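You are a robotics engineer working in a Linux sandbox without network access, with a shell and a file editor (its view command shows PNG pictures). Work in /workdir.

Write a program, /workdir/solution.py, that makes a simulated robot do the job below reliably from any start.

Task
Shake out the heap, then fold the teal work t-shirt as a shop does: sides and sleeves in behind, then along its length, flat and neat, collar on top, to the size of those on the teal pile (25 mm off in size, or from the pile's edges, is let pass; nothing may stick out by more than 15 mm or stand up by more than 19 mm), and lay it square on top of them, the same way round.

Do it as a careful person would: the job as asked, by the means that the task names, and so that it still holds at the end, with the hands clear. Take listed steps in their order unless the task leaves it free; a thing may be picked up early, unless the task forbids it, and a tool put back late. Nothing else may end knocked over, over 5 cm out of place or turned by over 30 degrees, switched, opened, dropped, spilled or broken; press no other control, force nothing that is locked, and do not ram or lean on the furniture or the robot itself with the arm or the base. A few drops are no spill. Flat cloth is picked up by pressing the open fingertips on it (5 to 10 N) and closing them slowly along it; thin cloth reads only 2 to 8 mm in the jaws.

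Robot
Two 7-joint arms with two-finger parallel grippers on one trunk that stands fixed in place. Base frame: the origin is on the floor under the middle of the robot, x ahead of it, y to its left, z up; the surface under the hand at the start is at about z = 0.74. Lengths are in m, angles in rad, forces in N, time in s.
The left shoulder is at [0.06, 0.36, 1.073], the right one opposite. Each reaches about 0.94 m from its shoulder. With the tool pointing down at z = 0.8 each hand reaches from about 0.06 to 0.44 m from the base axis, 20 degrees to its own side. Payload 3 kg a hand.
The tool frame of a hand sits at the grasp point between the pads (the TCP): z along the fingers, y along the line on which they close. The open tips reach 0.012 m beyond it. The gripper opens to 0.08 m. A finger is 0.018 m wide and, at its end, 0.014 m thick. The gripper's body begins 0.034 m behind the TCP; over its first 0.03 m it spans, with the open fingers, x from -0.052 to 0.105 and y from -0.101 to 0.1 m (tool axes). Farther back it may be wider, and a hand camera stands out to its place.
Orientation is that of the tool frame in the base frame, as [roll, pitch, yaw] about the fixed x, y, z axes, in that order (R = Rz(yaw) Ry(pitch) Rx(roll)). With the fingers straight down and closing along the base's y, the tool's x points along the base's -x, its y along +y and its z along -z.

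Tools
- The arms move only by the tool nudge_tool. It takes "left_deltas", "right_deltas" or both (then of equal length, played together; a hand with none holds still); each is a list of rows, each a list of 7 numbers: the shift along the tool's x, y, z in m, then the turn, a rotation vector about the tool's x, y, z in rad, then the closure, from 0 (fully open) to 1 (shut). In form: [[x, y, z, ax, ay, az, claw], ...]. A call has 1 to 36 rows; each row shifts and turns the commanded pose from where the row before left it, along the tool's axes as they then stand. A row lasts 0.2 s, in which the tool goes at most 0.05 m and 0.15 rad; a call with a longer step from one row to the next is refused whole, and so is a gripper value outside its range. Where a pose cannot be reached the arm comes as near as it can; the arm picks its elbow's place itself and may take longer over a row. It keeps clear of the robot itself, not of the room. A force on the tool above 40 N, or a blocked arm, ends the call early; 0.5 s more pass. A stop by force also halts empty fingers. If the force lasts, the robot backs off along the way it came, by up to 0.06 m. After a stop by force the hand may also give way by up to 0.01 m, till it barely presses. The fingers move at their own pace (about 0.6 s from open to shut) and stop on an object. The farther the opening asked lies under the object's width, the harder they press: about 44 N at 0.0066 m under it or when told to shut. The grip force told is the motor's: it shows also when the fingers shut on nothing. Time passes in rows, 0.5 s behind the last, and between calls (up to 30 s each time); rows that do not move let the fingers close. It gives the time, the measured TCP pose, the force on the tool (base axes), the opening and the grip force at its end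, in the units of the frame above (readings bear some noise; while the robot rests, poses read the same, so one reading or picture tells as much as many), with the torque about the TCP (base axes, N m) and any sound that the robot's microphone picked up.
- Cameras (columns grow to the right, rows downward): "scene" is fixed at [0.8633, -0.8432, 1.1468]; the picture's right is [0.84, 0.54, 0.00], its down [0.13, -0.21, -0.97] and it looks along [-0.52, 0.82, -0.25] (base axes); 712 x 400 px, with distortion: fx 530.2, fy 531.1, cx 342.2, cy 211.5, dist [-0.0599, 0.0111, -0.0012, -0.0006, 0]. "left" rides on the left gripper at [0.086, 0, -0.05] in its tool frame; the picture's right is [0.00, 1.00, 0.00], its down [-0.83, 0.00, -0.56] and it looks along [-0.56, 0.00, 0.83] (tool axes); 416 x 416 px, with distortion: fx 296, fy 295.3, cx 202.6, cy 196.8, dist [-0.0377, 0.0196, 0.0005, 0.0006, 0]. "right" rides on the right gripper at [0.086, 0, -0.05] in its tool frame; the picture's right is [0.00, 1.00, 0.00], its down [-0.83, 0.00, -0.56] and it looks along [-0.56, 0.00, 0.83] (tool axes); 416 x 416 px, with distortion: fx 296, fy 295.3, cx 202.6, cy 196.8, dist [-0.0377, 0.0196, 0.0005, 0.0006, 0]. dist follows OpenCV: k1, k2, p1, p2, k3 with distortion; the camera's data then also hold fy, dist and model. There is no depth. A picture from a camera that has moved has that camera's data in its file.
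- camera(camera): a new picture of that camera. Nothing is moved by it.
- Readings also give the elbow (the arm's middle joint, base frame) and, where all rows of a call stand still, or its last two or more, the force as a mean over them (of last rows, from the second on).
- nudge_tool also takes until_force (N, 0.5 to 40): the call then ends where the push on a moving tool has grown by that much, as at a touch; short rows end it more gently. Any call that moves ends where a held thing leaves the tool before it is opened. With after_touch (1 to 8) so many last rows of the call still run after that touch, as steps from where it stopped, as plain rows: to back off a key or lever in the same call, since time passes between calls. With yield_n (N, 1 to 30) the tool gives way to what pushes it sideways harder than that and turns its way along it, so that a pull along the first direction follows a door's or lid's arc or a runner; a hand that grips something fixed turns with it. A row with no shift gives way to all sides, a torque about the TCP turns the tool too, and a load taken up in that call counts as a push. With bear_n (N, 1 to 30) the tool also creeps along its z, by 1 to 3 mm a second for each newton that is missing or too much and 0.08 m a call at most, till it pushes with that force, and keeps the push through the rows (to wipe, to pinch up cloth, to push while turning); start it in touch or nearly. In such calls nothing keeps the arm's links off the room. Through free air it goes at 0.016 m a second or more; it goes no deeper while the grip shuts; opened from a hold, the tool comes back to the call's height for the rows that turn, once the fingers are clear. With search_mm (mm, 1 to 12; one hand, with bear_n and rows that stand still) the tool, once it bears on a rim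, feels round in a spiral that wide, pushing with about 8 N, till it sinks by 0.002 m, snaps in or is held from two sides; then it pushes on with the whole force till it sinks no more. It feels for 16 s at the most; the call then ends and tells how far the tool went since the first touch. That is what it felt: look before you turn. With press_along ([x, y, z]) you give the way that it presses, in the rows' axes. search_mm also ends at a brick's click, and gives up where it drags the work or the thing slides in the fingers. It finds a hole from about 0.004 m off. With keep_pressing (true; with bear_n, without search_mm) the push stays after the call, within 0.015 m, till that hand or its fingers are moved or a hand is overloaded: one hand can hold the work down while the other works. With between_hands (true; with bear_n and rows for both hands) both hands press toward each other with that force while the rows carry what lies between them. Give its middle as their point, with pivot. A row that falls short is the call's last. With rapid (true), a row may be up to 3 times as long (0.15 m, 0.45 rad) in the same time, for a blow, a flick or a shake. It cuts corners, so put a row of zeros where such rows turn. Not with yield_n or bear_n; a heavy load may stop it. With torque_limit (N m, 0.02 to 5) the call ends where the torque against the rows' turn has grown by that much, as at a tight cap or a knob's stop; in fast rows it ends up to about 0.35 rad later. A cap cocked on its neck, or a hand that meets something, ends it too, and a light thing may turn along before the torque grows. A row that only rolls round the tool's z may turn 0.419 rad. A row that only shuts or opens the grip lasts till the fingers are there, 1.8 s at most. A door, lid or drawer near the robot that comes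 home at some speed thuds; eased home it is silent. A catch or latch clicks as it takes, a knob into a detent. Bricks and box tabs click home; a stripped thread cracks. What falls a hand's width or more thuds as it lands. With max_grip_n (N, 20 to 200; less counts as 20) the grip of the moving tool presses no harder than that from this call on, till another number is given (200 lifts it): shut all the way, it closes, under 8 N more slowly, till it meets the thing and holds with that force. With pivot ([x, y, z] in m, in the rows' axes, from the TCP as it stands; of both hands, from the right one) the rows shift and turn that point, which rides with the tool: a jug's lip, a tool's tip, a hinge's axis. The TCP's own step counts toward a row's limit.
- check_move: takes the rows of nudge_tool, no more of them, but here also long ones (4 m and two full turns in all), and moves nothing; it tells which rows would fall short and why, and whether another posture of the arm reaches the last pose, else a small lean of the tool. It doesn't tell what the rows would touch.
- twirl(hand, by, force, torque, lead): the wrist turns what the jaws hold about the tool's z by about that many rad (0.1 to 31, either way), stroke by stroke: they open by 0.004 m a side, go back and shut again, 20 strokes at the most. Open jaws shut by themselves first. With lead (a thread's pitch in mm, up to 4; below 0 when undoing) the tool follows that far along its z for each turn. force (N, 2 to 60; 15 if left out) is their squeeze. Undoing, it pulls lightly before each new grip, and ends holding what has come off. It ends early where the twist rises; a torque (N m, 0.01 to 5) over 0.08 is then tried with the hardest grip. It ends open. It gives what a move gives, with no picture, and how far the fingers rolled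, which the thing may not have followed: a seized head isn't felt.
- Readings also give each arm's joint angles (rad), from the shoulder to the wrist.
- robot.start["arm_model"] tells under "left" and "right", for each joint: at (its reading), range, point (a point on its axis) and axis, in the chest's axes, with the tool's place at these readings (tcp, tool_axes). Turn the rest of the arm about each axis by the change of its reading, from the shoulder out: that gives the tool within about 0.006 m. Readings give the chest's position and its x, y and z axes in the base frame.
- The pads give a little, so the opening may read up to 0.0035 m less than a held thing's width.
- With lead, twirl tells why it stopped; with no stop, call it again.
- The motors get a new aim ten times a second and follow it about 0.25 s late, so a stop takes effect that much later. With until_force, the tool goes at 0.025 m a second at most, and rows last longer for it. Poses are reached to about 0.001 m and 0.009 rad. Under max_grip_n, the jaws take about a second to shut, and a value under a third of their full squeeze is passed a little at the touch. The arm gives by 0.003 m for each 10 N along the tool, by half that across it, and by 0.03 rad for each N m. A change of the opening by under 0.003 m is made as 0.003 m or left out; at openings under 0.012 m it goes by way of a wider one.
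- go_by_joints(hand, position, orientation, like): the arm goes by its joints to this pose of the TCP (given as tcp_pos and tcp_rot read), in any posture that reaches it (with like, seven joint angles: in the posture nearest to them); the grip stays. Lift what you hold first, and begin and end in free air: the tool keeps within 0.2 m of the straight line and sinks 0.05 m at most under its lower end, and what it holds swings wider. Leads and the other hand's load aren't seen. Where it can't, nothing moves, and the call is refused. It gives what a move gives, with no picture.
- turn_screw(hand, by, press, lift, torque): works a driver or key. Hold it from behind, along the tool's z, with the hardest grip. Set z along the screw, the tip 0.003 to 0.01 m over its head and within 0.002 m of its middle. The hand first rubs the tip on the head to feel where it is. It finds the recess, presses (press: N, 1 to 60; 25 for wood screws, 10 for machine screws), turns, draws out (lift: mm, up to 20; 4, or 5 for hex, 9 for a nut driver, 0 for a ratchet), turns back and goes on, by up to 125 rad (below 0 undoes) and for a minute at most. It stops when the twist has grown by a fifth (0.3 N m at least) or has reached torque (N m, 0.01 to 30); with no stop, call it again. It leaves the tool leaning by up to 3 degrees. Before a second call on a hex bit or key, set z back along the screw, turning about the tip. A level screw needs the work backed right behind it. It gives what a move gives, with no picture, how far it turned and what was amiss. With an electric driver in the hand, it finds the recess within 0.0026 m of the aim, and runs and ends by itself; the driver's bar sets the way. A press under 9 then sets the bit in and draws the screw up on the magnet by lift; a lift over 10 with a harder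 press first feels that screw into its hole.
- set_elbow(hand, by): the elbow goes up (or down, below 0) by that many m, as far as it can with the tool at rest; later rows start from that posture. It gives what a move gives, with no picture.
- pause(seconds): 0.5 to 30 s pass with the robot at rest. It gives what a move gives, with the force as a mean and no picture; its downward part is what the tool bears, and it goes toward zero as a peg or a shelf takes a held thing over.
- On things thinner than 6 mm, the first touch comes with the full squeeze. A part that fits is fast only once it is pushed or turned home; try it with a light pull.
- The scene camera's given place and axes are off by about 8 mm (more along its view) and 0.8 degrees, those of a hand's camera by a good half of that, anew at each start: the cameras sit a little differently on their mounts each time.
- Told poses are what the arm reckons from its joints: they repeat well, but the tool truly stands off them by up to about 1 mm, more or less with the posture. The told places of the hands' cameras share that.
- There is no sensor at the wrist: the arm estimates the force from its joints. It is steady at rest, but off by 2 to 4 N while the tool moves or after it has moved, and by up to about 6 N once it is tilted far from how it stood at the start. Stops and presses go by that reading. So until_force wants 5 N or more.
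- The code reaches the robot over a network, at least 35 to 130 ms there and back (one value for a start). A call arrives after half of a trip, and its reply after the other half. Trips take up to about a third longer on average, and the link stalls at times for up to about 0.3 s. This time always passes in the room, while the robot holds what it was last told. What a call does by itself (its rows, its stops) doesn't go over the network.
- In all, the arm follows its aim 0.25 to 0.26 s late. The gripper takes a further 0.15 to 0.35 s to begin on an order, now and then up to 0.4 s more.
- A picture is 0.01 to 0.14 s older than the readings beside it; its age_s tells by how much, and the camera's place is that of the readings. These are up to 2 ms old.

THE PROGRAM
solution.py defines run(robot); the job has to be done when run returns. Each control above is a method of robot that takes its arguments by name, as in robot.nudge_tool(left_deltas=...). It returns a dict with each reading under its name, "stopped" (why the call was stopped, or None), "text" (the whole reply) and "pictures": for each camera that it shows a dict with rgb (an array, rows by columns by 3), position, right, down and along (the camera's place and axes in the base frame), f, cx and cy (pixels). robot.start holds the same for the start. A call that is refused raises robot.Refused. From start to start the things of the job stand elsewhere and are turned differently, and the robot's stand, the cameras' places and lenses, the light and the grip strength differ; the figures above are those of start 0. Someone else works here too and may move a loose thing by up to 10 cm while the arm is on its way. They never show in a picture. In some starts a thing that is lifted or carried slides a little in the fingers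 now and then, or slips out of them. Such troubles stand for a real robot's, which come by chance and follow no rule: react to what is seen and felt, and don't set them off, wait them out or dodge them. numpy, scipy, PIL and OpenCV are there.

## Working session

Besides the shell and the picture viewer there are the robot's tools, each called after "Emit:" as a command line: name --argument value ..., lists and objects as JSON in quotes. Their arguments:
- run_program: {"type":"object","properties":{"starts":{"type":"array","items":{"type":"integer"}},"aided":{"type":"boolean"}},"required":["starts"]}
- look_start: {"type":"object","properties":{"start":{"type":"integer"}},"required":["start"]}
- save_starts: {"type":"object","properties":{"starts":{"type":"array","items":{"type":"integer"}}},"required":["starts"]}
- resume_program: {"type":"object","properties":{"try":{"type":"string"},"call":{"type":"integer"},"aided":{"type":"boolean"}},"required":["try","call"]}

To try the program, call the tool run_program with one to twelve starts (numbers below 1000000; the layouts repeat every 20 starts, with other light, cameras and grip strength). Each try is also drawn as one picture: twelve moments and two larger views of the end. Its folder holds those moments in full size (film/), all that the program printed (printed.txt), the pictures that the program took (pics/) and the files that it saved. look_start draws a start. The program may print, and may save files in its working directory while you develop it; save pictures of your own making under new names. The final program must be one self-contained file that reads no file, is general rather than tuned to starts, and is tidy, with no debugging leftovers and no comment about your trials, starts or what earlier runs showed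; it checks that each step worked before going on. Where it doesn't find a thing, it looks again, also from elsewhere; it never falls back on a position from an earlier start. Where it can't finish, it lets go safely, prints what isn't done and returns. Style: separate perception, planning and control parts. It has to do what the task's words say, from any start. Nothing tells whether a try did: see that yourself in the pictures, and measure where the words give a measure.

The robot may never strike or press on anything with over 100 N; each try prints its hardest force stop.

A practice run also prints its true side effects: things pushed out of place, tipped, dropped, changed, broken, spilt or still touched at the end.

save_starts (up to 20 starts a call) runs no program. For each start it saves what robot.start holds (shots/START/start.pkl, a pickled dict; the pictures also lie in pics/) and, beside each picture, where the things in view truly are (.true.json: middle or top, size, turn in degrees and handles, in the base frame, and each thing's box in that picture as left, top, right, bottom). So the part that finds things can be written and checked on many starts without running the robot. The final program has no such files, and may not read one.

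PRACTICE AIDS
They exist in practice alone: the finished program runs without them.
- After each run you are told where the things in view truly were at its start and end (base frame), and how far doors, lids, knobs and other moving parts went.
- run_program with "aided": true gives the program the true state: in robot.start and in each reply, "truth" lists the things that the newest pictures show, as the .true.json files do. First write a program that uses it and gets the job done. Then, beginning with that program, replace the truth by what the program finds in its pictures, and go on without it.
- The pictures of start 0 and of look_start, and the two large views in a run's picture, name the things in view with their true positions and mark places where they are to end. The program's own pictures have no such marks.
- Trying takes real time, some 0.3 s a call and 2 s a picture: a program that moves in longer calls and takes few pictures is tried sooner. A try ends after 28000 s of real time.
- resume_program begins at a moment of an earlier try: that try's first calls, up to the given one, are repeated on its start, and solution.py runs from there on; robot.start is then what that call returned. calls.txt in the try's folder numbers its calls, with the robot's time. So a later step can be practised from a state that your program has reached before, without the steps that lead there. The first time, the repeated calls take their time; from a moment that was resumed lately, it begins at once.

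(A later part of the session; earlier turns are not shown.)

```bash
cd /workdir; cat src/2_see.py
```

```text
# ---------------------------------------------------------------- perception

CELL = 0.002
MAP_ORIGIN = vec(0.14, -1.12)
MAP_SHAPE = (500, 780)
MAP_POINTS = MAP_ORIGIN + CELL * np.stack(np.indices(MAP_SHAPE), -1)
ON_TABLE = (abs(MAP_POINTS[..., 0] - 0.68) < 0.4) & (MAP_POINTS[..., 1] < 0.17)
MOUNT_SPREAD = vec(0.004, 0.004, 0.004, 0.008, 0.008, 0.008)
PILE_TOP = 0.785
HEM = (0.40, 0.54)
LET_PASS, STICK_OUT, STAND_UP = 0.025, 0.015, 0.019


def at_height(points, z):
    points = np.asarray(points, float)
    return np.concatenate([points, np.full(points.shape[:-1] + (1,), z)], -1)


def cells(points):
    """Map columns and rows of table points, in OpenCV's order."""
    return ((np.asarray(points) - MAP_ORIGIN) / CELL)[..., ::-1]


def disc(radius):
    size = 2 * int(round(radius)) + 1
    return cv2.getStructuringElement(cv2.MORPH_ELLIPSE, (size, size))


def opened(mask, radius):
    return cv2.morphologyEx(mask.astype(np.uint8), cv2.MORPH_OPEN, disc(radius)) > 0


def blur(image, sigma):
    return cv2.GaussianBlur(image.astype(np.float32), (0, 0), sigma)


def edge_gap(mask):
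    """A function that tells how far table points lie inside the outline of a mask."""
    mask = mask.astype(np.uint8)
    gap = CELL * (cv2.distanceTransform(mask, cv2.DIST_L2, 5) - cv2.distanceTransform(1 - mask, cv2.DIST_L2, 5))
    return lambda points: map_coordinates(gap, cells(points).T[::-1], order=1, mode="nearest")


class View:
    """One picture with its camera model and its cloth pixels."""

    def __init__(self, picture, mount=np.zeros(6)):
        self.rgb = np.asarray(picture["rgb"])
        self.told_eye = np.asarray(picture["position"], float)
        self.told_axes = np.array([picture["right"], picture["down"], picture["along"]], float)
        self.focal = vec(picture["f"], picture.get("fy", picture["f"]))
        self.centre = vec(picture["cx"], picture["cy"])
        self.dist = np.array(picture.get("dist", [0] * 5), float)
        self.remount(mount)
        red, green, blue = cv2.split(blur(self.rgb, 0.7))
        self.cloth = (green - red > 0.14 * (green + red) + 2) & (green > 0.85 * blue)
        rows, columns = np.indices(self.cloth.shape)
        self.clear = (rows < self.centre[1] + 0.26 * self.focal[1]) | (abs(columns - self.centre[0]) < 0.27 * self.focal[0])

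    def remount(self, mount):
        """Correct the told camera place by a shift and a turn in the camera's own axes."""
        self.eye = self.told_eye + mount[:3] @ self.told_axes
        self.axes = Rotation.from_rotvec(mount[3:]).as_matrix().T @ self.told_axes

    def project(self, points):
        local = (np.asarray(points, float) - self.eye) @ self.axes.T
        depth = np.maximum(local[..., 2], 1e-6)
        x, y = local[..., 0] / depth, local[..., 1] / depth
        k1, k2, p1, p2, k3 = self.dist
        r2 = np.minimum(x * x + y * y, 2.0)
        gain = 1 + r2 * (k1 + r2 * (k2 + r2 * k3))
        u = x * gain + 2 * p1 * x * y + p2 * (r2 + 2 * x * x)
        v = y * gain + p1 * (r2 + 2 * y * y) + 2 * p2 * x * y
        return np.clip(self.centre + self.focal * np.stack([u, v], -1), -3000, 3000)

    def on_plane(self, pixels, z):
        matrix = np.eye(3)
        matrix[[0, 1], [0, 1]], matrix[:2, 2] = self.focal, self.centre
        flat = cv2.undistortPoints(np.asarray(pixels, float).reshape(-1, 1, 2), matrix, self.dist)
        rays = at_height(flat[:, 0], 1.0) @ self.axes
        return self.eye[:2] + rays[:, :2] * (z - self.eye[2]) / rays[:, 2:]

    def sample(self, image, points):
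        """The image's values at a two-dimensional array of points in space."""
        pixels = self.project(points).astype(np.float32)
        return cv2.remap(image.astype(np.float32), pixels[..., 0], pixels[..., 1], cv2.INTER_LINEAR)

    def from_above(self, image, z):
        return self.sample(image, at_height(MAP_POINTS, z))

    def beside(self, pile):
        """The pixels that do not show the pile."""
        box = np.concatenate([at_height(pile.corners(0.012), z) for z in (TABLE, PILE_TOP + 0.005)])
        hidden = np.zeros(self.cloth.shape, np.uint8)
        if ((box - self.eye) @ self.axes[2]).min() > 0.05:
            cv2.fillConvexPoly(hidden, cv2.convexHull(self.project(box).astype(np.int32)), 1)
        return hidden == 0

    def grain(self):
        """The fine pattern of the table top on the map, and where it can be seen."""
        bare = cv2.erode((self.clear & ~self.cloth).astype(np.uint8), disc(5))
        seen = (self.from_above(bare, TABLE) > 0.99) & ON_TABLE
        shade = self.from_above(np.log(self.rgb.mean(2) + 8), TABLE)
        fine, broad = (blur(shade * seen, sigma) / (blur(seen, sigma) + 1e-6) for sigma in (0.9, 5))
        return np.clip(fine - broad, -0.06, 0.06) * seen, seen


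def match_grain(first, second, search):
    """Places of the table top that two grain maps both show: (place, place, weight matrix)."""
    half = 28
    for row in range(half + search, MAP_SHAPE[0] - half - search, half):
        for column in range(half + search, MAP_SHAPE[1] - half - search, half):
            inner = np.s_[row - half:row + half + 1, column - half:column + half + 1]
            outer = np.s_[row - half - search:row + half + search + 1, column - half - search:column + half + search + 1]
            if (first[1][inner] & second[1][inner]).mean() < 0.7:
                continue
            score = cv2.matchTemplate(second[0][outer], first[0][inner], cv2.TM_CCOEFF_NORMED)
            _, best, _, (c, r) = cv2.minMaxLoc(score)
            if best < 0.4 or min(r, c) < 1 or max(r, c) >= 2 * search:
                continue
            near = score[r - 1:r + 2, c - 1:c + 2]
            slope = vec(near[2, 1] - near[0, 1], near[1, 2] - near[1, 0]) / 2
            bend = np.maximum(2 * best - vec(near[2, 1] + near[0, 1], near[1, 2] + near[1, 0]), 1e-3)
            shift = vec(r, c) - search + slope / bend
            yield MAP_POINTS[row, column], MAP_POINTS[row, column] + CELL * shift, np.sqrt(bend / 0.2)


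def calibrate(views):
    """The mount correction under which the views of one camera agree on the table's grain."""
    mount = np.zeros(6)
    for search in (16, 5):
        grains = [view.grain() for view in views]
        pairs = []
        for i, j in zip(*np.triu_indices(len(views), 1)):
            found = list(match_grain(grains[i], grains[j], search))
            if found:
                a, b, weights = map(np.array, zip(*found))
                pairs.append((views[i], views[i].project(at_height(a, TABLE)),
                              views[j], views[j].project(at_height(b, TABLE)), weights))

        def misfit(trial):
            for view in views:
                view.remount(trial)
            gaps = [((one.on_plane(p, TABLE) - two.on_plane(q, TABLE)) * w).ravel() for one, p, two, q, w in pairs]
            return np.concatenate(gaps + [0.001 * trial / MOUNT_SPREAD])

        for scale in (0.004, 0.0007):
            mount = least_squares(misfit, mount, loss="cauchy", f_scale=scale, x_scale=MOUNT_SPREAD).x
        r = misfit(mount)
        dbg('calib', mount[:3] * 1e3, np.degrees(mount[3:]), [len(p[1]) for p in pairs], np.percentile(abs(r), [50, 80]) * 1e3)  #DEV
    return mount


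class Rectangle(Frame):
    """A folded shirt or the pile, seen from above; the origin is its middle."""

    def __init__(self, origin, turn, length, width):
        super().__init__(origin, turn)
        self.length, self.width = length, width

    def outside(self, points):
        """How far points lie beyond the edges."""
        v, u = self.coords(points)
        return np.maximum(abs(v) - self.length / 2, abs(u) - self.width / 2)

    def moved_to(self, frame):
        return Rectangle(frame.origin, frame.turn, self.length, self.width)

    def corners(self, margin=0.0):
        return self.point(vec(-1, -1, 1, 1) * (self.length / 2 + margin),
                          vec(-1, 1, 1, -1) * (self.width / 2 + margin))


class Patch:
    """A connected piece of cloth on the table map."""

    def __init__(self, mask):
        contours, _ = cv2.findContours(mask.astype(np.uint8), cv2.RETR_EXTERNAL, cv2.CHAIN_APPROX_NONE)
        contour = max(contours, key=len)
        self.mask = cv2.drawContours(np.zeros(MAP_SHAPE, np.uint8), [contour], -1, 1, -1) > 0
        self.outline = MAP_ORIGIN + CELL * contour[:, 0, ::-1]
        self.points = MAP_POINTS[self.mask]
        self.area = len(self.points) * CELL ** 2
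        self.middle = self.points.mean(0)

    def inward(self, place, radius=0.06):
        near = self.points[np.linalg.norm(self.points - place, axis=1) < radius]
        return unit(near.mean(0) - place)

    def tip(self, way):
        """The end that lies farthest along a direction."""
        reach = self.points @ way
        return self.points[reach > reach.max() - 0.005].mean(0)

    def lobes(self):
        """Places on the outline, those that stick out most first."""
        kernel = disc(0.1 / CELL).astype(np.float32)
        filled = cv2.filter2D(self.mask.astype(np.float32), -1, kernel / kernel.sum())
        columns, rows = np.round(cells(self.outline)).astype(int).T
        found = []
        for place in self.outline[np.argsort(filled[rows, columns])]:
            if all(norm(place - other) > 0.08 for other in found):
                found.append(place)
        return found


def patches(mask, least=0.004):
    """The pieces of a mask, the largest first."""
    clean = cv2.morphologyEx(opened(mask, 1).astype(np.uint8), cv2.MORPH_CLOSE, disc(2))
    _, labels, stats, _ = cv2.connectedComponentsWithStats(clean)
    order = 1 + np.argsort(-stats[1:, cv2.CC_STAT_AREA])
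    return [Patch(labels == k) for k in order if stats[k, cv2.CC_STAT_AREA] * CELL ** 2 > least]


def find_shirt(views, pile, z=TABLE + 0.005):
    """The largest piece of cloth beside the pile that no view shows as bare table."""
    cloth, bare = np.zeros((2, *MAP_SHAPE), bool)
    for view in views:
        cloth |= view.from_above(view.cloth & view.beside(pile), z) > 0.5
        bare |= view.from_above(~view.cloth & view.clear & view.beside(pile), z) > 0.5
    found = patches(cloth & ~bare, 0.001)
    return found[0] if found else None


def find_pile(view):
    """The piece of cloth that fills its bounding rectangle best."""
    best, best_fill = None, 0.88
    for patch in patches(view.from_above(view.cloth, PILE_TOP) > 0.5, 0.05):
        middle, size, degrees = cv2.minAreaRect(patch.outline.astype(np.float32))
        turn = wrap(rad(degrees) + (QUARTER if size[1] > size[0] else 0), np.pi)
        fill = patch.area / (size[0] * size[1])
        if fill > best_fill:
            best, best_fill = Rectangle(middle, turn, max(size), min(size)), fill
    return best


def track_pile(view, pile):
    """The pile near its last known place, also where the shirt lies against it."""
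    step, half = 0.004, 0.28
    grid = step * (np.stack(np.indices((201, 201)), -1) - 100)
    seen = view.sample(view.cloth, at_height(pile.origin + grid, PILE_TOP))
    count = int(half / step)
    local = grid[100 - count:101 + count, 100 - count:101 + count]
    best = (0.6, pile)
    for turn in pile.turn + rad(np.arange(-30, 31, 2)):
        outside = pile.moved_to(Frame((0, 0), turn)).outside(local)
        inner, outer = (outside < 0) & (outside > -0.04), (outside > 0) & (outside < 0.04)
        template = (inner / inner.sum() - outer / outer.sum()).astype(np.float32)
        _, score, _, (column, row) = cv2.minMaxLoc(cv2.matchTemplate(seen, template, cv2.TM_CCORR))
        if score > best[0]:
            best = (score, pile.moved_to(Frame(pile.origin + grid[row + count, column + count], turn)))
    return fit_edges(view, best[1])


def fit_edges(view, pile):
    """The pile set exactly on its three straight edges."""
    gap, share = edge_gap(view.from_above(view.cloth, PILE_TOP) > 0.5), np.linspace(-0.4, 0.4, 15)
    v = pile.length * np.concatenate([share - 0.04, share - 0.04, np.full(15, -0.5)])
    u = pile.width * np.concatenate([np.full(15, 0.5), np.full(15, -0.5), share])
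    start = vec(*pile.origin, pile.turn)
    fit = least_squares(lambda step: gap(Frame(start[:2] + step[:2], start[2] + step[2]).point(v, u)), np.full(3, 1e-3),
                        bounds=(-vec(0.02, 0.02, 0.07), vec(0.02, 0.02, 0.07)), loss="cauchy", f_scale=0.004, diff_step=0.2)
    return pile.moved_to(Frame(start[:2] + fit.x[:2], start[2] + fit.x[2]))


def hanging_length(view, pile, grip):
    """How far the cloth hangs down from a grip, seen from the side."""
    normal = unit(grip[:2] - view.eye[:2])
    drop, aside = np.meshgrid(np.arange(0.05, 0.9, 0.004), np.arange(-0.25, 0.25, 0.004), indexing="ij")
    sheet = np.dstack([grip[:2] + aside[..., None] * perp(normal), grip[2] - drop])
    seen = (view.sample(view.cloth & view.beside(pile), sheet) > 0.5).astype(np.uint8)
    count, labels, stats, _ = cv2.connectedComponentsWithStats(seen)
    if count < 2:
        return 0.0
    rows, columns = np.nonzero(labels == 1 + np.argmax(stats[1:, cv2.CC_STAT_AREA]))
    if drop[rows.min(), 0] > 0.25:
        return 0.0
    unsure = view.sample(view.cloth | ~view.beside(pile), sheet) > 0.5
    below = unsure[rows.max():, columns[rows > rows.max() - 3]].any(1)
    return float(drop[rows.max() + np.argmin(np.append(below, False)) - 1, 0])


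def find_hem(patch):
    """The two square corners of a straight far edge, by hand; None if the hem does not lie out."""
    corners = {hand: patch.tip(unit(vec(1, SIDE[hand]))) for hand in HANDS}
    edge = corners["left"] - corners["right"]
    frame = Frame((corners["left"] + corners["right"]) / 2, angle(edge) - QUARTER)
    v, u = frame.coords(patch.points)
    behind = (v > -0.16) & (abs(u) < norm(edge) / 2)
    filled = behind.sum() * CELL ** 2 / max(0.16 * norm(edge), 1e-9)
    beside = ((v > -0.16) & (abs(u) > norm(edge) / 2 + 0.04)).sum() * CELL ** 2
    dbg('hem?', norm(edge), filled, v.max(), beside)  #DEV
    return corners if HEM[0] < norm(edge) < HEM[1] and filled > 0.88 and v.max() < 0.03 and beside < 0.002 else None


def find_collar(patch):
    """The frame of the collar's notch in the outline, with v into the cloth; None if there is no such notch."""
    gap, outline = edge_gap(patch.mask), patch.outline
    u = np.linspace(-0.13, 0.13, 53)
    v = np.interp(abs(u), [0, 0.03, 0.055, 0.077, 0.092, 0.13], [0, -0.003, -0.009, -0.02, -0.004, 0.011])

    def misfit(trial):
        return gap(Frame(trial[:2], trial[2]).point(v, u))

    ahead, behind = np.roll(outline, -25, 0), np.roll(outline, 25, 0)
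    trials = sorted((vec(*place, angle(perp(way))) for place, way in zip(outline[::3], (ahead - behind)[::3])),
                    key=lambda trial: norm(misfit(trial)))
    best = min((least_squares(misfit, trial, diff_step=1e-3) for trial in trials[:6]), key=lambda fit: fit.cost)
    dbg('collar', best.x, np.std(best.fun) * 1000)  #DEV
    return Frame(best.x[:2], best.x[2]) if np.std(best.fun) < 0.0042 else None


def shows_front(view, collar):
    """Whether the deep, darker band of the front neckline lies behind the collar's notch."""
    out, u = np.meshgrid(np.arange(-0.032, 0.052, 0.002), np.linspace(-0.05, 0.05, 26), indexing="ij")
    v = 0.088 - 7.5 * u ** 2 + out
    shade = view.sample(np.log(view.rgb[..., 1] + 8.0), at_height(collar.point(v, u), TABLE + 0.003))
    steps = [np.median(2 * shade[k + 10:k + 16].mean(0) - shade[k:k + 8].mean(0) - shade[k + 18:k + 26].mean(0)) for k in range(17)]
    dbg('neckline', max(steps), np.argmax(steps))  #DEV
    return max(steps) > 0.055


def fit_body(patch, guess):
    """The frame of a shirt or strip that lies flat: origin in the middle of the hem, v away from the collar."""
    frame = guess
    for _ in range(3):
        v, u = frame.coords(patch.points)
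        hem = np.percentile(v, 99)
        levels = hem - np.arange(0.05, 0.36, 0.02)
        spans = np.array([(u[band].min(), u[band].max()) for band in (abs(v - level) < 0.01 for level in levels) if band.any()])
        if len(spans) < len(levels):
            raise Trouble("the shirt does not lie out at full length")
        slope, offset = np.polyfit(levels, spans.mean(1), 1)
        frame = Frame(frame.point(hem, offset + slope * hem), frame.turn + np.arctan(slope))
    hem = end_of(patch, frame)
    return Rectangle(frame.point(hem, 0), frame.turn, hem - frame.coords(patch.points)[0].min(),
                     float(np.median(np.ptp(spans, axis=1))))


def end_of(patch, frame):
    """How far along the frame the middle of the cloth reaches."""
    v, u = frame.coords(patch.points)
    return float(np.median([v[abs(u - level) < 0.01].max(initial=-1) for level in np.linspace(-0.1, 0.1, 11)]))


def edge_at(patch, frame, level, side):
    """How far to one side the cloth reaches at a level along the frame."""
    v, u = frame.coords(patch.points)
    return float((side * u[abs(v - level) < 0.012]).max(initial=0))


def sleeve_end(patch, body, side, hand):
    """The outermost place (v, u) of a sleeve that lies on the table within a hand's reach."""
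    v, u = body.coords(patch.points)
    inside = ((cv2.erode(patch.mask.astype(np.uint8), disc(8)) > 0) & ON_TABLE)[patch.mask]
    near = np.linalg.norm(patch.points - SHOULDER[hand][:2], axis=1) < REACH[1] - 0.01
    best = np.argmax(np.where(inside & near, side * u - 2 * (v + 0.82 * body.length) ** 2, -np.inf))
    return v[best], side * u[best]




def smoothest(costs):
    """The level of each cell that costs least when steps between neighbours cost as well."""
    total, steps = np.zeros_like(costs), -0.05 * abs(np.arange(-12, 13))[:, None]
    for axis in (1, 2):
        for way in (1, -1):
            lines = np.moveaxis(costs, axis, 0)[::way].copy()
            for before, line in zip(lines, lines[1:]):
                line += np.minimum(grey_erosion(before, structure=steps, mode="nearest") - before.min(0), 0.9)
            total += np.moveaxis(lines[::way], 0, axis)
    return total.argmin(0)


class Relief:
    """What lies on the pile, in the pile's frame: its height is where several views agree on the weave."""

    def __init__(self, views, pile):
        self.v, self.u = np.meshgrid(np.arange(-0.25, 0.25, CELL), np.arange(-0.21, 0.21, CELL), indexing="ij")
        places, levels = pile.point(self.v, self.u), PILE_TOP + np.arange(-0.02, 0.08, 0.001)
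        shades, costs = [blur(np.log(view.rgb.mean(2) + 6), 0.6) for view in views], []
        for z in levels:
            weaves = [view.sample(shade, at_height(places, z)) for view, shade in zip(views, shades)]
            weaves = [weave - blur(weave, 4) for weave in weaves]
            common = np.mean([weave / np.sqrt(blur(weave ** 2, 4) + 1e-5) for weave in weaves], 0)
            costs.append(-1.3 * blur(common ** 2, 4))
        best = smoothest(np.array(costs)).astype(np.uint8)
        fine, broad = levels[cv2.medianBlur(best, 5)], levels[cv2.medianBlur(best, 25)]
        z = np.where(abs(fine - broad) < 0.018, fine, broad)
        cloth = np.all([view.sample(view.cloth, np.dstack([places, z])) > 0.5 for view in views], 0)
        self.cloth, self.raised = opened(cloth, 4), opened(cloth & (z > PILE_TOP + 0.009), 4)
        self.height = blur((z - PILE_TOP) * self.raised, 1.5)
        self.area = self.raised.sum() * CELL ** 2
        self.level = float(np.median(self.height[self.raised])) if self.area else 0.0

    def edge(self, level, side):
        return float((side * self.u[self.raised & (abs(self.v - level) < 0.01)]).max(initial=0))

    def end(self, way):
        return float(np.median([(way * self.v[self.raised & (abs(self.u - u) < 0.01)]).max(initial=0)
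                                for u in np.linspace(-0.1, 0.1, 9)]))

    def bumps(self, least):
        """Places (v, u, height) that stand at least so far over the rest, the highest first."""
        left, found = self.height.copy(), []
        while left.max() > self.level + least:
            top = np.unravel_index(left.argmax(), left.shape)
            found.append((self.v[top], self.u[top], left[top]))
            left[np.hypot(self.v - self.v[top], self.u - self.u[top]) < 0.05] = 0
        return found

    def core(self):
        """The place (v, u, height) that lies deepest within the raised cloth."""
        depth = cv2.distanceTransform(self.raised.astype(np.uint8), cv2.DIST_L2, 5)
        best = np.unravel_index(depth.argmax(), depth.shape)
        return self.v[best], self.u[best], self.height[best]

    def faults(self, pile):
        """What keeps the shirt from lying neatly on the pile."""
        half = pile.width / 2
        edges = {side: np.array([self.edge(v, side) for v in np.linspace(-0.14, 0.1, 7)]) for side in (1, -1)}
        bulge = max((side * self.u[self.cloth]).max(initial=0) - max(np.median(edges[side]), half) for side in edges)
        off = max(abs(np.median(part) + 0.003 - half) for edge in edges.values() for part in np.array_split(edge, 2))
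        far = self.v[self.cloth].max(initial=0) - pile.length / 2
        dbg('faults', 1000 * vec(bulge, off, self.end(-1) - pile.length / 2, self.end(1) - pile.length / 2, far, self.level, self.height.max() - self.level))  #DEV
        checks = {"its sides are off the pile's edges": off > LET_PASS,
                  "its fold is off the pile's edge": abs(self.end(-1) - pile.length / 2) > LET_PASS,
                  "its collar is off the pile's edge": far > 0.01 + LET_PASS or self.end(1) < pile.length / 2 - 0.07,
                  "something sticks out": bulge > STICK_OUT,
                  "something stands up": bool(self.bumps(STAND_UP))}
        return [fault for fault, found in checks.items() if found]
```

```bash
cd /workdir; cat src/3_plan.py; cat src/4_ctrl.py; cat src/9_dev.py; cat build.py
```

```text
# ------------------------------------------------------------------ planning
# A pose is [x, y, z, yaw, lean_x, lean_y, closure]. With yaw 0 the jaws close along y and the
# camera is on the robot's side; lean is the way the fingers point off the vertical, times the angle.
# A closure of NaN leaves the jaws as they are.

DOWN = np.diag([-1.0, 1.0, -1.0])
CAMERA_PLACE = vec(0.086, 0, -0.05)
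CAMERA_AXIS = vec(-0.561, 0, 0.828)
KEEP = np.nan
FINGER_HALF = 0.009
BOARD_RIM = 0.014
SHARPEST_BEND = 3.0
BESIDE = Frame((0.476, -0.44), rad(12))
CARRY_LEAN = {"left": rad(35), "right": 0.0}


def tool_axes(yaw, lean):
    tilt = Rotation.from_rotvec([lean[1], -lean[0], 0])
    return (tilt * Rotation.from_rotvec([0, 0, yaw])).as_matrix() @ DOWN


def yaw_and_lean(axes):
    lean = unit(axes[:2, 2]) * np.arccos(np.clip(-axes[2, 2], -1, 1))
    level = tool_axes(0, lean)
    return np.arctan2(-axes[:, 0] @ level[:, 1], axes[:, 0] @ level[:, 0]), lean


def azimuth(hand, place):
    return angle(np.asarray(place)[:2] - SHOULDER[hand][:2])


def middle_yaw(hand, place):
    """The yaw at which the wrist stands in the middle of its range."""
    return azimuth(hand, place) - SIDE[hand] * np.pi / 4


def stretch(hand, place, lean):
    """The distance from shoulder to wrist that a pose needs; the arm allows 0.719 m."""
    fingers = tool_axes(0, lean)[:, 2]
    flange = np.asarray(place) - 0.21 * fingers - SHOULDER[hand]
    along = flange @ fingers
    return np.hypot(along, norm(flange - along * fingers) - 0.088)


def easy_lean(hand, place, way=None, most=90, limit=0.68):
    """The least lean along a direction that keeps the elbow bent."""
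    way = heading(azimuth(hand, place)) if way is None else way
    tilts = rad(np.arange(0, most + 1.0, 2))
    needs = np.array([stretch(hand, place, tilt * way) for tilt in tilts])
    return tilts[np.argmax(needs <= max(limit, needs.min() + 0.004))] * way


def pose(hand, place, yaw=None, lean=None, closure=KEEP):
    yaw = azimuth(hand, place) if yaw is None else yaw
    lean = easy_lean(hand, place) if lean is None else lean
    if np.isscalar(lean):
        lean = lean * heading(azimuth(hand, place))
    middle = middle_yaw(hand, place)
    return vec(*place, middle + wrap(yaw - middle), *lean, closure)


def camera_pose(hand, eye, target, yaw=None):
    """The pose that puts a hand's camera at a place and aims it at a target."""
    sight = unit(target - eye)
    yaw = angle(sight) if yaw is None else yaw
    lean = least_squares(lambda lean: tool_axes(yaw, lean) @ CAMERA_AXIS - sight, [0, 0]).x
    return pose(hand, eye - tool_axes(yaw, lean) @ CAMERA_PLACE, yaw, lean, 0.0)


def shifted(start, dx=0.0, dy=0.0, dz=0.0, closure=None):
    moved = start + vec(dx, dy, dz, 0, 0, 0, 0)
    if closure is not None:
        moved[6] = closure
    return moved


def turn_between(a, b):
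    return Rotation.from_matrix(tool_axes(a[3], a[4:6]).T @ tool_axes(b[3], b[4:6])).magnitude()


def interpolate(starts, ways, step, turn):
    """One pose per row for each hand; the hands pass their way points together."""
    now, paths = dict(starts), {hand: [] for hand in ways}
    for k in range(max(map(len, ways.values()))):
        goals, count = {}, 1
        for hand, way in ways.items():
            goal = way[min(k, len(way) - 1)]
            goals[hand] = np.where(np.isnan(goal), now[hand], goal)
            marks = np.linspace(now[hand], goals[hand], 5)
            turned = sum(turn_between(a, b) for a, b in zip(marks, marks[1:]))
            count = max(count, int(np.ceil(max(norm(marks[-1, :3] - marks[0, :3]) / step, turned / turn))))
        for hand in ways:
            paths[hand] += list(np.linspace(now[hand], goals[hand], count + 1)[1:])
        now = goals
    return paths


def calmed(path, rows):
    """A path averaged over one swing of the hanging cloth, so that it leaves no swing behind."""
    padded = np.array([path[0]] * (rows - 1) + list(path) + [path[-1]] * (rows - 1))
    return [padded[k:k + rows].mean(0) for k in range(len(path) + rows - 1)]


def to_rows(place, axes, path, scale=1):
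    """Poses as steps in the tool's own axes."""
    rows = []
    for goal in path:
        shift = axes.T @ (goal[:3] - place)
        turn = Rotation.from_matrix(axes.T @ tool_axes(goal[3], goal[4:6])).as_rotvec()
        shift *= min(1, 0.0499 * scale / max(norm(shift), 1e-9))
        turn *= min(1, 0.1499 * scale / max(norm(turn), 1e-9))
        rows.append([*map(float, shift), *map(float, turn), float(np.clip(goal[6], 0, 1))])
        place, axes = place + axes @ shift, axes @ Rotation.from_rotvec(turn).as_matrix()
    return rows


def pinch_pose(hand, place, closing, near_yaw=None):
    """Fingertips on the cloth, closing along a direction, with the wrist in easy range.

    Far out the hand has to lean. It then closes across its reach with the camera on the high side,
    so that both fingertips and nothing else meet the table."""
    tcp = vec(*place, TABLE + 0.012)
    lean = easy_lean(hand, tcp, most=34, limit=0.70)
    if norm(lean) > rad(5):
        return pose(hand, tcp, azimuth(hand, place) + np.pi, lean)
    near_yaw = middle_yaw(hand, place) if near_yaw is None else near_yaw
    return pose(hand, tcp, near_yaw + wrap(angle(closing) + QUARTER - near_yaw, np.pi), 0)


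def can_pinch(hand, place, pile):
    """Within reach, on the table, and with room for the palm beside the pile."""
    column, row = np.clip(np.round(cells(place)).astype(int), 0, np.array(MAP_SHAPE[::-1]) - 1)
    return ON_TABLE[row, column] and pile.outside(place) > 0.1 and REACH[0] < norm(place - SHOULDER[hand][:2]) < REACH[1]


def within_reach(hand, place):
    """The nearest place on the table at which a hand can still let go of cloth."""
    offset = place - SHOULDER[hand][:2]
    return SHOULDER[hand][:2] + offset * min(1, (REACH[1] + 0.005) / norm(offset))


def sheet_pose(hand, place, yaw, forward):
    """A hand that holds up an edge: it leans only across that edge."""
    return pose(hand, place, yaw, easy_lean(hand, place, forward))


def upright_pose(hand, place, yaw):
    """A hand as upright as its reach allows."""
    return pose(hand, place, yaw, easy_lean(hand, place, most=60, limit=0.70))


def carrying_poses(frame, v, holds, z):
    """Both hands at the corners of the packet's fold.

    A turn within the hanging cloth would pleat it, so each keeps its lean along the fold; both swing about the fold."""
    for swing in rad(np.arange(0, 76, 3)):
        poses = {}
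        for hand, u in holds.items():
            leaning = tool_axes(frame.turn - SIDE[hand] * QUARTER, -SIDE[hand] * CARRY_LEAN[hand] * frame.across)
            yaw, lean = yaw_and_lean(tool_axes(0, swing * frame.along) @ DOWN @ leaning)
            poses[hand] = pose(hand, vec(*frame.point(v, u), z), yaw, lean)
        if all(stretch(hand, p[:3], p[4:6]) < 0.712 for hand, p in poses.items()):
            break
    return poses


def farthest_pinch(strip, holds):
    """The level nearest to the hem at which both hands can pinch the strip's edges; None if too far from it."""
    for v in np.arange(-0.05, -0.12, -0.005):
        if all(stretch(hand, vec(*strip.point(v, u), TABLE + 0.012), -SIDE[hand] * CARRY_LEAN[hand] * strip.across) < 0.70
               for hand, u in holds.items()):
            return v
    return None


def low_pose(hand, place, most=50):
    """A hand that reaches across under the other arm: the farther out, the flatter."""
    far = norm(place[:2] - SHOULDER[hand][:2])
    return pose(hand, place, azimuth(hand, place) + np.pi, rad(np.clip(110 * (far - 0.35), 0, most)))


def fold_arc(grip, landing, rise, first, last):
    """Places on a flattened half circle from a grip to its landing, at two heights over the table."""
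    return [vec(*(grip + (landing - grip) * (1 - np.cos(t)) / 2),
                TABLE + first + (last - first) * t / np.pi + rise * norm(landing - grip) / 2 * np.sin(t))
            for t in np.linspace(0, np.pi, 9)[1:]]


def place_beside(shirt, pile):
    """Where both hands reach the pile: as close to the folded shirt as its board allows."""
    v, u = BESIDE.coords(shirt.points)
    edge = u[abs(v) < pile.length / 2 + 0.02].min(initial=0.3)
    return Frame(BESIDE.point(0, min(edge - pile.width / 2 - BOARD_RIM - 0.02, 0.02)), BESIDE.turn)


def push_tracks(pile, goal, side):
    """Two strokes that push the board by one long edge; each lists the fingertips' frames.

    The board only runs square to the pushed edge, so it is steered along two arcs,
    each pushed off its middle by what the bend needs."""
    travel = goal.origin - pile.origin
    first, last, length = pile.turn - side * QUARTER, goal.turn - side * QUARTER, norm(travel) / 2
    between = first + wrap(2 * angle(travel) - (first + last) / 2 - first)
    between = np.clip(between, max(first, last) - SHARPEST_BEND * length, min(first, last) + SHARPEST_BEND * length)
    start, tracks = pile.origin, []
    for a, b in ((first, between), (between, last)):
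        bend = (b - a) / length
        offset = -np.clip(0.024 * bend * (1 + 0.08 * bend ** 2), -0.11, 0.11)
        middles = [Frame(start + t * length * heading(a + t * (b - a) / 2), a + t * (b - a)) for t in np.linspace(0, 1, 5)]
        tracks.append([Frame(m.point(-pile.width / 2 - BOARD_RIM - FINGER_HALF, offset), m.turn) for m in middles])
        start = middles[-1].origin
    return tracks


def pushing_pose(frame, back, z, flat):
    """The open right hand at the board's edge: nearly upright, or flat so that its palm stays off the shirt on top."""
    yaw, lean = (frame.turn + np.pi, rad(49)) if flat else (frame.turn, rad(9))
    return pose("right", vec(*frame.point(-back, 0), z), yaw, lean * frame.along, 0.0)


def laying_track(pile, length):
    """Places (v, u, z) of the fold while a hanging packet is laid on the pile.

    Its ends are let down behind the pile and drawn up over the far edge, which combs them flat."""
    near, far = -pile.length / 2 + 0.022, pile.length / 2
    low = TABLE + length - V['dump']
    track = [(far + 0.055, TABLE + length + 0.08), (far + 0.055, TABLE + length + 0.01), (far + 0.01, low),
             (far - 0.75 * (low - PILE_TOP), PILE_TOP + 0.08), (near + 0.03, PILE_TOP + 0.055), (near, PILE_TOP + 0.038)]
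    return [(v, V['veer'] * (near - v) / pile.length, z) for v, z in track]
# ------------------------------------------------------------------- control

PINCH_OPENING = 1 - 0.05 / 0.08
NARROW_OPENING = 1 - 0.04 / 0.08
PAT_OPENING = 1 - 0.025 / 0.08
PINCH_FORCE = 7
HELD_WIDTH = 0.0015


class Arms:
    """Moves the two hands and keeps their newest readings."""

    def __init__(self, robot):
        self.robot = robot
        self.readings = dict(robot.start)
        self.jolted = False
        self.mounts = {hand: np.zeros(6) for hand in HANDS}
        self.closure = {hand: 1.0 if self.width(hand) < 0.02 else 0.0 for hand in HANDS}

    def place(self, hand):
        return np.array(self.readings[hand + "_tcp_pos"], float)

    def axes(self, hand):
        return Rotation.from_euler("xyz", self.readings[hand + "_tcp_rot"]).as_matrix()

    def width(self, hand):
        return self.readings[hand + "_gripper_width"]

    def holds(self, hand):
        return self.closure[hand] > 0.9 and self.width(hand) > HELD_WIDTH

    def here(self, hand):
        place, (yaw, lean) = self.place(hand), yaw_and_lean(self.axes(hand))
        guess = azimuth(hand, place) + SIDE[hand] * self.readings[hand + "_joint angles"][6]
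        return vec(*place, guess + wrap(yaw - guess), *lean, KEEP)

    def send(self, rows, **options):
        """One call; returns how many rows ran. A single jolt that leaves no force behind is no reason to give up."""
        try:
            reply = self.robot.nudge_tool(**{hand + "_deltas": r for hand, r in rows.items()}, **options)
        except self.robot.Refused as refusal:
            raise Trouble(f"a move was refused: {refusal}") from refusal
        self.readings.update(reply)
        ends = [int(row) for row in re.findall(r"(?:as far as the arm can:|stopped in) row (\d+)", reply["text"])]
        ran = max(1, min(ends + [max(map(len, rows.values()))]))
        self.closure.update({hand: r[ran - 1][6] for hand, r in rows.items()})
        stopped = None if "until_force" in options else reply.get("stopped")
        if stopped and ("force" not in stopped or "back" in stopped or self.jolted):
            raise Trouble(stopped)
        self.jolted = bool(stopped)
        return ran - self.jolted

    def play(self, paths, slack=0.03, **options):
        scale, done = 3 if options.get("rapid") else 1, 0
        while done < max(map(len, paths.values()), default=0):
            done += self.send({hand: to_rows(self.place(hand), self.axes(hand), path[done:done + 36], scale)
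                               for hand, path in paths.items()}, **options)
        for hand, path in paths.items():
            miss = norm(self.place(hand) - path[-1][:3])
            if miss > .006: dbg('SHORT', hand, miss, path[-1])  #DEV
            if miss > slack:
                raise Trouble(f"the {hand} hand did not get to its place")

    def go(self, ways, step=0.048, turn=0.14, calm=0, **options):
        """Move hands through way points: {hand: pose or list of poses}."""
        ways = {hand: way if isinstance(way, list) else [way] for hand, way in ways.items()}
        starts = {hand: shifted(self.here(hand), closure=self.closure[hand]) for hand in ways}
        paths = interpolate(starts, ways, step, turn)
        if calm:
            paths = {hand: calmed([starts[hand]] + path, calm)[1:] for hand, path in paths.items()}
        self.play(paths, **options)

    def unwind(self, hand):
        """Bring the elbow back over the line from shoulder to hand, if it has strayed."""
        joints = list(self.readings[hand + "_joint angles"])
        if abs(joints[2]) > 0.5:
            like = [joints[0] + joints[2], joints[1], 0.0, *joints[3:]]
            dbg('unwind', hand, joints)  #DEV
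            with contextlib.suppress(self.robot.Refused):
                self.readings.update(self.robot.go_by_joints(hand=hand, position=list(self.readings[hand + "_tcp_pos"]),
                                                             orientation=list(self.readings[hand + "_tcp_rot"]), like=like))

    def look(self, hand):
        reply = self.robot.camera(camera=hand)
        self.readings.update(reply)
        return View(reply["pictures"][hand], self.mounts[hand])

    def press(self, hands, rows):
        self.send({hand: [[0] * 6 + [self.closure[hand]]] * rows for hand in hands}, bear_n=PINCH_FORCE)

    def touch_down(self, hands):
        """Press the fingertips on the surface just under them."""
        for _ in range(5):
            self.press(hands, 4)
            hands = [hand for hand in hands if self.readings[hand + "_contact_force"][2] < 0.7 * PINCH_FORCE]
            if not hands:
                return
        raise Trouble(f"the {hands[0]} hand does not find the table")

    def pinch(self, poses, inside, opening=PINCH_OPENING):
        """Press the open fingertips on the cloth and close them along it; a hand that gets none tries farther inside."""
        for _ in range(3):
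            self.go({hand: [shifted(p, dz=0.07, closure=opening), shifted(p, dz=0.008, closure=opening)]
                     for hand, p in poses.items()}, slack=0.012)
            self.touch_down(poses)
            self.send({hand: [[0] * 6 + [1]] for hand in poses}, bear_n=PINCH_FORCE)
            poses = {hand: shifted(p, *(0.009 * unit(inside - p[:2]))) for hand, p in poses.items() if not self.holds(hand)}
            if not poses:
                return
            self.let_go(poses, 0.04)
        self.check_grip(poses)

    def check_grip(self, hands):
        for hand in hands:
            if not self.holds(hand):
                raise Trouble(f"the {hand} hand holds no cloth")

    def let_go(self, hands, rise=0.1):
        """Open the jaws and draw them off the cloth."""
        heights = [0.001, 0.002, 0.003, 0.004, 0.005, 0.02, *np.linspace(0.02, rise, 2 + int(rise / 0.05))[1:]]
        self.play({hand: [shifted(self.here(hand), dz=dz, closure=PINCH_OPENING) for dz in heights] for hand in hands})

    def wipe_off(self, hands, stroke):
        """Open the jaws and stroke the pinched edge over as they leave."""
        self.send({hand: [[0] * 6 + [0.7]] for hand in hands})
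        self.go({hand: [shifted(self.here(hand), *stroke, dz) for dz in (0.002, 0.1)] for hand in hands}, step=0.03)




import pickle, sys, time
_log = open('log.txt', 'w')
np.set_printoptions(precision=3, suppress=True, linewidth=200)
_state = dict(n=0, t0=time.time(), k=0)
def _fmt(a):
    if isinstance(a, (float, np.floating)): return '%.3f' % a
    if isinstance(a, dict): return '{' + ', '.join(f'{k}: {_fmt(v)}' for k, v in a.items()) + '}'
    if isinstance(a, (list, tuple)): return '[' + ', '.join(map(_fmt, a)) + ']'
    return str(a)
def dbg(tag, *a, **data):
    print('  *', tag, *map(_fmt, a), file=_log, flush=True)
    if data:
        _state['k'] += 1
        pickle.dump(data, open(f"d{_state['n']:03d}_{_state['k']:02d}_{tag}.pkl", 'wb'))
class _Proxy:
    def __init__(s, r): s.r = r; s.start = r.start; s.Refused = r.Refused
    def __getattr__(s, name):
        def call(**kw):
            f = sys._getframe(1); names = []
            while f and len(names) < 2:
                if f.f_code.co_name not in ('send', 'play', 'go', 'look', '<listcomp>', '<dictcomp>'): names.append(f.f_code.co_name)
                f = f.f_back
            if _state.get('clock', 0) > _state.get('cap', 470): raise _Cap()
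            rep = getattr(s.r, name)(**kw); _state['clock'] = rep.get('clock', 0); _state['n'] += 1; n = _state['n']
            if name == 'camera':
                c = kw['camera']; pic = dict(rep['pictures'][c]); pic['truth'] = rep.get('truth'); pic['hand'] = c
                if c in HANDS: pic['tcp'] = rep.get(c + '_tcp_pos'); pic['rot'] = rep.get(c + '_tcp_rot')
                pickle.dump(pic, open(f'p{n:03d}_{names[1] if names[0] == "look_at_pile" else names[0]}_{c}.pkl', 'wb'))
                t = [t for t in rep.get('truth') or [] if 'work' in t['name']]
                for q in rep.get('truth') or []:
                    if 'timber' not in q['name'] and names[0] in ('look_at_pile',) and 'inspect' not in names and c != 'scene': print('    TRUE', {k: q[k] for k in q if k not in ('box', 'handles')}, file=_log)
                print(f'#{n} camera {c}', *([] if not t else [{k: t[0][k] for k in ('own_corners', 'neck', 'top_z', 'lies_open')}]), file=_log, flush=True)
            elif name == 'check_move': pass
            else:
                hs = [h for h in HANDS if h + '_deltas' in kw or kw.get('hand') == h]
                print(f'#{n}', '<'.join(names), 't=%.1f real=%.0f' % (rep['clock'], time.time() - _state['t0']), rep.get('stopped') or '',
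                      *[f"\n    {h[0]} p={np.array(rep[h+'_tcp_pos'])} F={rep[h+'_contact_force']} w={rep[h+'_gripper_width']} q={np.round(rep[h+'_joint angles'],1).tolist()}" for h in hs], file=_log, flush=True)
                for l in rep['text'].splitlines():
                    if 'out of reach' in l or 'sound' in l or 'thud' in l: print('    NOTE', l, file=_log)
                if not rep['text'].startswith('clock'): print('    TEXT', rep['text'].split('clock:')[0].strip(), file=_log, flush=True)
            return rep
        return call
_run = run
def run(robot):
    _state['rng'] = np.random.default_rng(int(next(iter(robot.start['pictures'].values()))['rgb'].sum())) if robot.start.get('pictures') else np.random.default_rng(0)
    if 'vary' in globals(): vary(_state['rng']); dbg('variant', V)
    try: _run(_Proxy(robot))
    except _Cap: dbg('CAP')
class _Cap(Exception): pass
import sys,glob
final='--final' in sys.argv
extra=[a for a in sys.argv[1:] if a.endswith('.py')]
parts=[f for f in sorted(glob.glob('/workdir/src/[1-8]*.py'))]
text=''.join(open(f).read() for f in parts+extra)
if final: text=''.join(l for l in text.splitlines(True) if not l.rstrip().endswith('#DEV'))
else: text+=open('/workdir/src/9_dev.py').read()
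open('/workdir/solution.py','w').write(text)
compile(text,'solution.py','exec'); print(len(text.splitlines()),'lines')
```

```bash
cd /workdir; cat dev/e33_base.py; echo ------; cat dev/e34.py; echo ------; cat dev/r5.py; echo -----; cat dev/mock.py; ls dev; ls runs | tail -40
```

```text
def setup(robot):
    job = Job(robot)
    job.arms.mounts = {'left': vec(-0.00013031, -0.00121509, -0.0023542, 0.0060863, -0.00483328, 0.00245722), 'right': vec(0.00420982, 0.00038297, 0.01249993, -0.00285248, -0.00395357, -0.00593615)}
    dbg('mounts', mounts=job.arms.mounts)
    job.pile = Rectangle((0.48333592, -0.43380835), 0.176508, 0.35056, 0.27967)
    return job, Frame((0.886, -0.058), rad(9.72)), -0.316, {'left': 0.141, 'right': -0.131}
def probe(job, tag=''):
    a = job.arms; r = a.robot.camera(camera='scene'); t = [q for q in r['truth'] if 'work' in q['name']][0]
    l, rr = a.place('left'), a.place('right'); f = Frame((l + rr)[:2] / 2, angle((l - rr)[:2]) - QUARTER)
    P = np.array(t['own_corners'] + [t['neck']]); v, u = f.coords(P)
    print(tag, 't=%.1f' % a.readings.get('clock', 0), 'u', np.round(u * 1000).astype(int).tolist(), 'v', np.round(v * 1000).astype(int).tolist(), 'z', np.round((P[:, 2] - TABLE) * 1000).astype(int).tolist())
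def report(job):
    r = job.inspect(); t = [q for q in job.arms.readings['truth'] if 'work' in q['name']][0]
    lv = (-.14, -.05, .04, .12)
    print('L', [int(1000 * r.edge(l, 1)) for l in lv], 'R', [int(1000 * r.edge(l, -1)) for l in lv], 'near', round(1000 * r.near_end()), 'far', int(1000 * r.v[r.cloth].max()), 'h', np.round(1000 * np.percentile(r.height[r.raised], [50, 99.5, 100])),
          'top', round(t['top_z'] * 1000 - 785), np.round(1000 * np.array(job.pile.coords(np.array(t['own_corners']))).T).astype(int).tolist())
    return r
------
def run(robot):
    job, strip, end, edges = setup(robot); arms = job.arms
    holds = {h: edges[h] - SIDE[h] * V['grip'] for h in HANDS}; length = SHIRT_LENGTH + end
    arms.pinch(carrying_poses(strip, end - 0.012, holds, TABLE + 0.014), strip.point(end - 0.2, 0), NARROW_OPENING)
    job.lay_on_pile(holds, length, [carrying_poses(strip, end - back, holds, TABLE + up) for back, up in ((0.01, 0.1), (0.0, 0.27), (-0.03, length + 0.09))])
    for k in range(2):
        b = report(job).bumps(0.007)[:6]; print(np.round(np.array(b) * 1000).astype(int).tolist())
        job.pat(b)
    report(job)
------
# r5.py RUN [stage..]: relief at each inspection
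exec(open('/workdir/dev/st.py').read().split("if __name__=='__main__':\n    n=")[0])
ns=[int(a) for a in sys.argv[1].split(',')]; stages=[int(a) for a in sys.argv[2].split(',')] if sys.argv[2:] else [0]; ims=[];lab=[]
for d in [d for n in ns for d in runs(n)]:
    if sys.argv[3:] and sid(d) not in sys.argv[3:]: continue
    F=sorted(glob.glob(d+'/p*_inspect_right.pkl')); L=pk(d+'/d*_laid.pkl')
    var=[l for l in open(d+'/log.txt') if 'variant' in l]; var=dict(re.findall(r'(\w+): ([-\d.]+)',var[0])) if var else {}
    print(sid(d),{k:var[k] for k in var if k in os.environ.get('K','taper,dump').split(',')})
    N=len(F)//max(len(L),1)
    for k in range(len(L)):
        R=F[N*k:N*k+N]; p=Rectangle(*L[k]['pile']); vs=[view_of(d,f) for f in R]; r=Relief(vs,p)
        t=[q for q in pickle.load(open(R[-1],'rb'))['truth'] or [] if 'work' in q['name']]
        oc=np.array(p.coords(np.array(t[0]['own_corners']))).T if t else []
        lv=(-.14,-.05,.04,.12)
        print('  ',k,'L',[int(1000*r.edge(l,1)) for l in lv],'R',[int(1000*r.edge(l,-1)) for l in lv],'near',round(-1000*r.end(-1)),'far',int(1000*r.v[r.cloth].max()),'h',np.round(1000*np.percentile(r.height[r.raised],[50,99.5,100])),*([] if not t else ['top',round(t[0]['top_z']*1000-785),np.round(oc*1000).astype(int).tolist()]))
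        dbg=lambda t,a:print('      bulge off near end far level bump',np.round(a),end=' '); print(r.faults(p)); dbg=lambda *a,**k:None
        if k not in stages and not(-1 in stages and k==len(L)-1): continue
        rgb=vs[-1].sample(vs[-1].rgb,np.dstack([p.point(r.v,r.u),PILE_TOP+np.where(r.cloth,r.height,.01)]))
        for im in (bright(rgb),paint(r.height,r.cloth,0,.05)):
            im=cv2.resize(im,None,fx=1.25,fy=1.25); px=lambda v,u:(int((u+.21)*625),int((v+.25)*625)); cv2.rectangle(im,px(-p.length/2,-p.width/2),px(p.length/2,p.width/2),(255,255,255),1); ims.append(im); lab.append(f'{os.path.basename(d)[:3]} {sid(d)}.{k}')
            for j,c in enumerate(oc): cv2.circle(im,px(*c),3,(255,0,255) if j<2 else (255,255,0),-1)
show(ims,6,labels=lab)
-----
# mock.py RUNDIR: dry run of solution.py on stored pictures, with kinematics
import sys,os,glob,pickle,tempfile
RUN=os.path.abspath(sys.argv[1])
exec(open('/workdir/dev/ik.py').read())
class Refused(Exception): pass
class Mock:
    Refused=Refused
    def __init__(s):
        s.q={h:np.array(AM[h]['at'],float) for h in HANDS}; s.p={};s.R={};s.c={h:0 for h in HANDS}; s.t=0; s.F={h:0 for h in HANDS}
        for h in HANDS: s.p[h],s.R[h]=fk(h,s.q[h])[:2]
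        s.used={}; s.start=dict(s.read(),pictures={})
    def read(s):
        r=dict(clock=s.t,text='clock: ',stopped=None)
        for h in HANDS: r.update({h+'_tcp_pos':list(s.p[h]),h+'_tcp_rot':list(Rotation.from_matrix(s.R[h]).as_euler('xyz')),h+'_gripper_width':max(.004,.08*(1-s.c[h])),h+'_contact_force':[0,0,s.F[h]],h+'_joint angles':list(s.q[h])})
        return r
    def nudge_tool(s,left_deltas=None,right_deltas=None,**o):
        n=0
        for h,rows in (('left',left_deltas),('right',right_deltas)):
            if rows is None: continue
            assert 1<=len(rows)<=36 and n in (0,len(rows)); n=len(rows); worst=0
            for r in rows:
                r=np.array(r); assert norm(r[:3])<=.05*(3 if o.get('rapid') else 1) and 0<=r[6]<=1
                s.p[h]=s.p[h]+s.R[h]@r[:3]; s.R[h]=s.R[h]@Rotation.from_rotvec(r[3:6]).as_matrix(); s.c[h]=r[6]
                y,l=yaw_and_lean(s.R[h]); s.q[h],e=ik(h,vec(*s.p[h],y,*l),s.q[h]); worst=max(worst,e)
            if worst>.004:
                f=sys._getframe(1); nm=[]
                while f and len(nm)<7: nm.append(f.f_code.co_name); f=f.f_back
                print('IK',h,round(worst,3),s.p[h],s.q[h],nm[3:])
            s.F[h]=7 if 'bear_n' in o else 0
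        s.t+=.2*n+.6; return s.read()
    def go_by_joints(s,hand,position,orientation,like):
        y,l=yaw_and_lean(s.R[hand]); s.q[hand],e=ik(hand,vec(*s.p[hand],y,*l),like); s.t+=2; return s.read()
    def camera(s,camera):
        f=sys._getframe(1)
        while f.f_code.co_name in ('call','look','<listcomp>','<dictcomp>','camera'): f=f.f_back
        name=f.f_code.co_name
        if name=='look_at_pile':
            f=f.f_back
            while f.f_code.co_name=='<listcomp>': f=f.f_back
            alt=f.f_code.co_name
            if alt=='inspect' and not glob.glob(f'{RUN}/p*_inspect_*'): alt='dev_stereo'
            if glob.glob(f'{RUN}/p*_{alt}_{camera}.pkl'): name=alt
        key=(name,camera)
        fs=sorted(glob.glob(f'{RUN}/p*_{name}_{camera}.pkl')) or sorted(glob.glob(f'{RUN}/p*_survey_right.pkl'))[:1]
        k=s.used.get(key,0); s.used[key]=k+1
        if name=='survey' and not glob.glob(f'{RUN}/p*look_at_pile*'): k=max(k-1,0)
        if name in ('dev_stereo','inspect'): k%=len(fs)
        return dict(s.read(),pictures={camera:pickle.load(open(fs[min(k,len(fs)-1)],'rb'))})
os.makedirs('/tmp/mock',exist_ok=True); os.chdir('/tmp/mock'); [os.remove(f) for f in glob.glob('*')]
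G={}; exec(compile(open('/workdir/solution.py').read(),'solution.py','exec'),G); m=Mock(); G['run'](m); print('clock',m.t)
base.py
cam.py
e1.py
e2.py
e3.py
e33.py
e33_base.py
e34.py
e4.py
f1.py
f2.py
f3.py
g1.py
g2.py
g3.py
g4.py
h1.py
ik.py
k1.py
k2.py
k3.py
k4.py
lg.sh
m0.png
m1.png
m11.py
mock.py
mont.py
pics.py
q.py
r1.py
r2.py
r3.py
r4.py
r5.py
r6.py
sc.py
st.py
st2.py
sv.py
t2.py
t3.py
t4.py
tools.py
tp.py
v.png
v1.png
v2.png
v30.py
v31.py
v32.py
va.png
vb.png
vc.png
x1.py
x2.py
x3.py
x4.py
x5.py
x6.py
x7.py
x8.py
030_start22
030_start23
030_start24
030_start25
030_start27
030_start28
030_start29
030_start32
030_start34
030_start36
030_start37
031_start41
031_start42
031_start45
031_start46
031_start47
031_start49
031_start50
031_start51
031_start53
031_start55
031_start58
031_start59
032_start60
032_start61
032_start63
032_start64
032_start65
032_start66
032_start68
032_start72
032_start74
032_start75
032_start76
032_start77
033_start42
034_start42
035_start42
036_start42
037_start42
```

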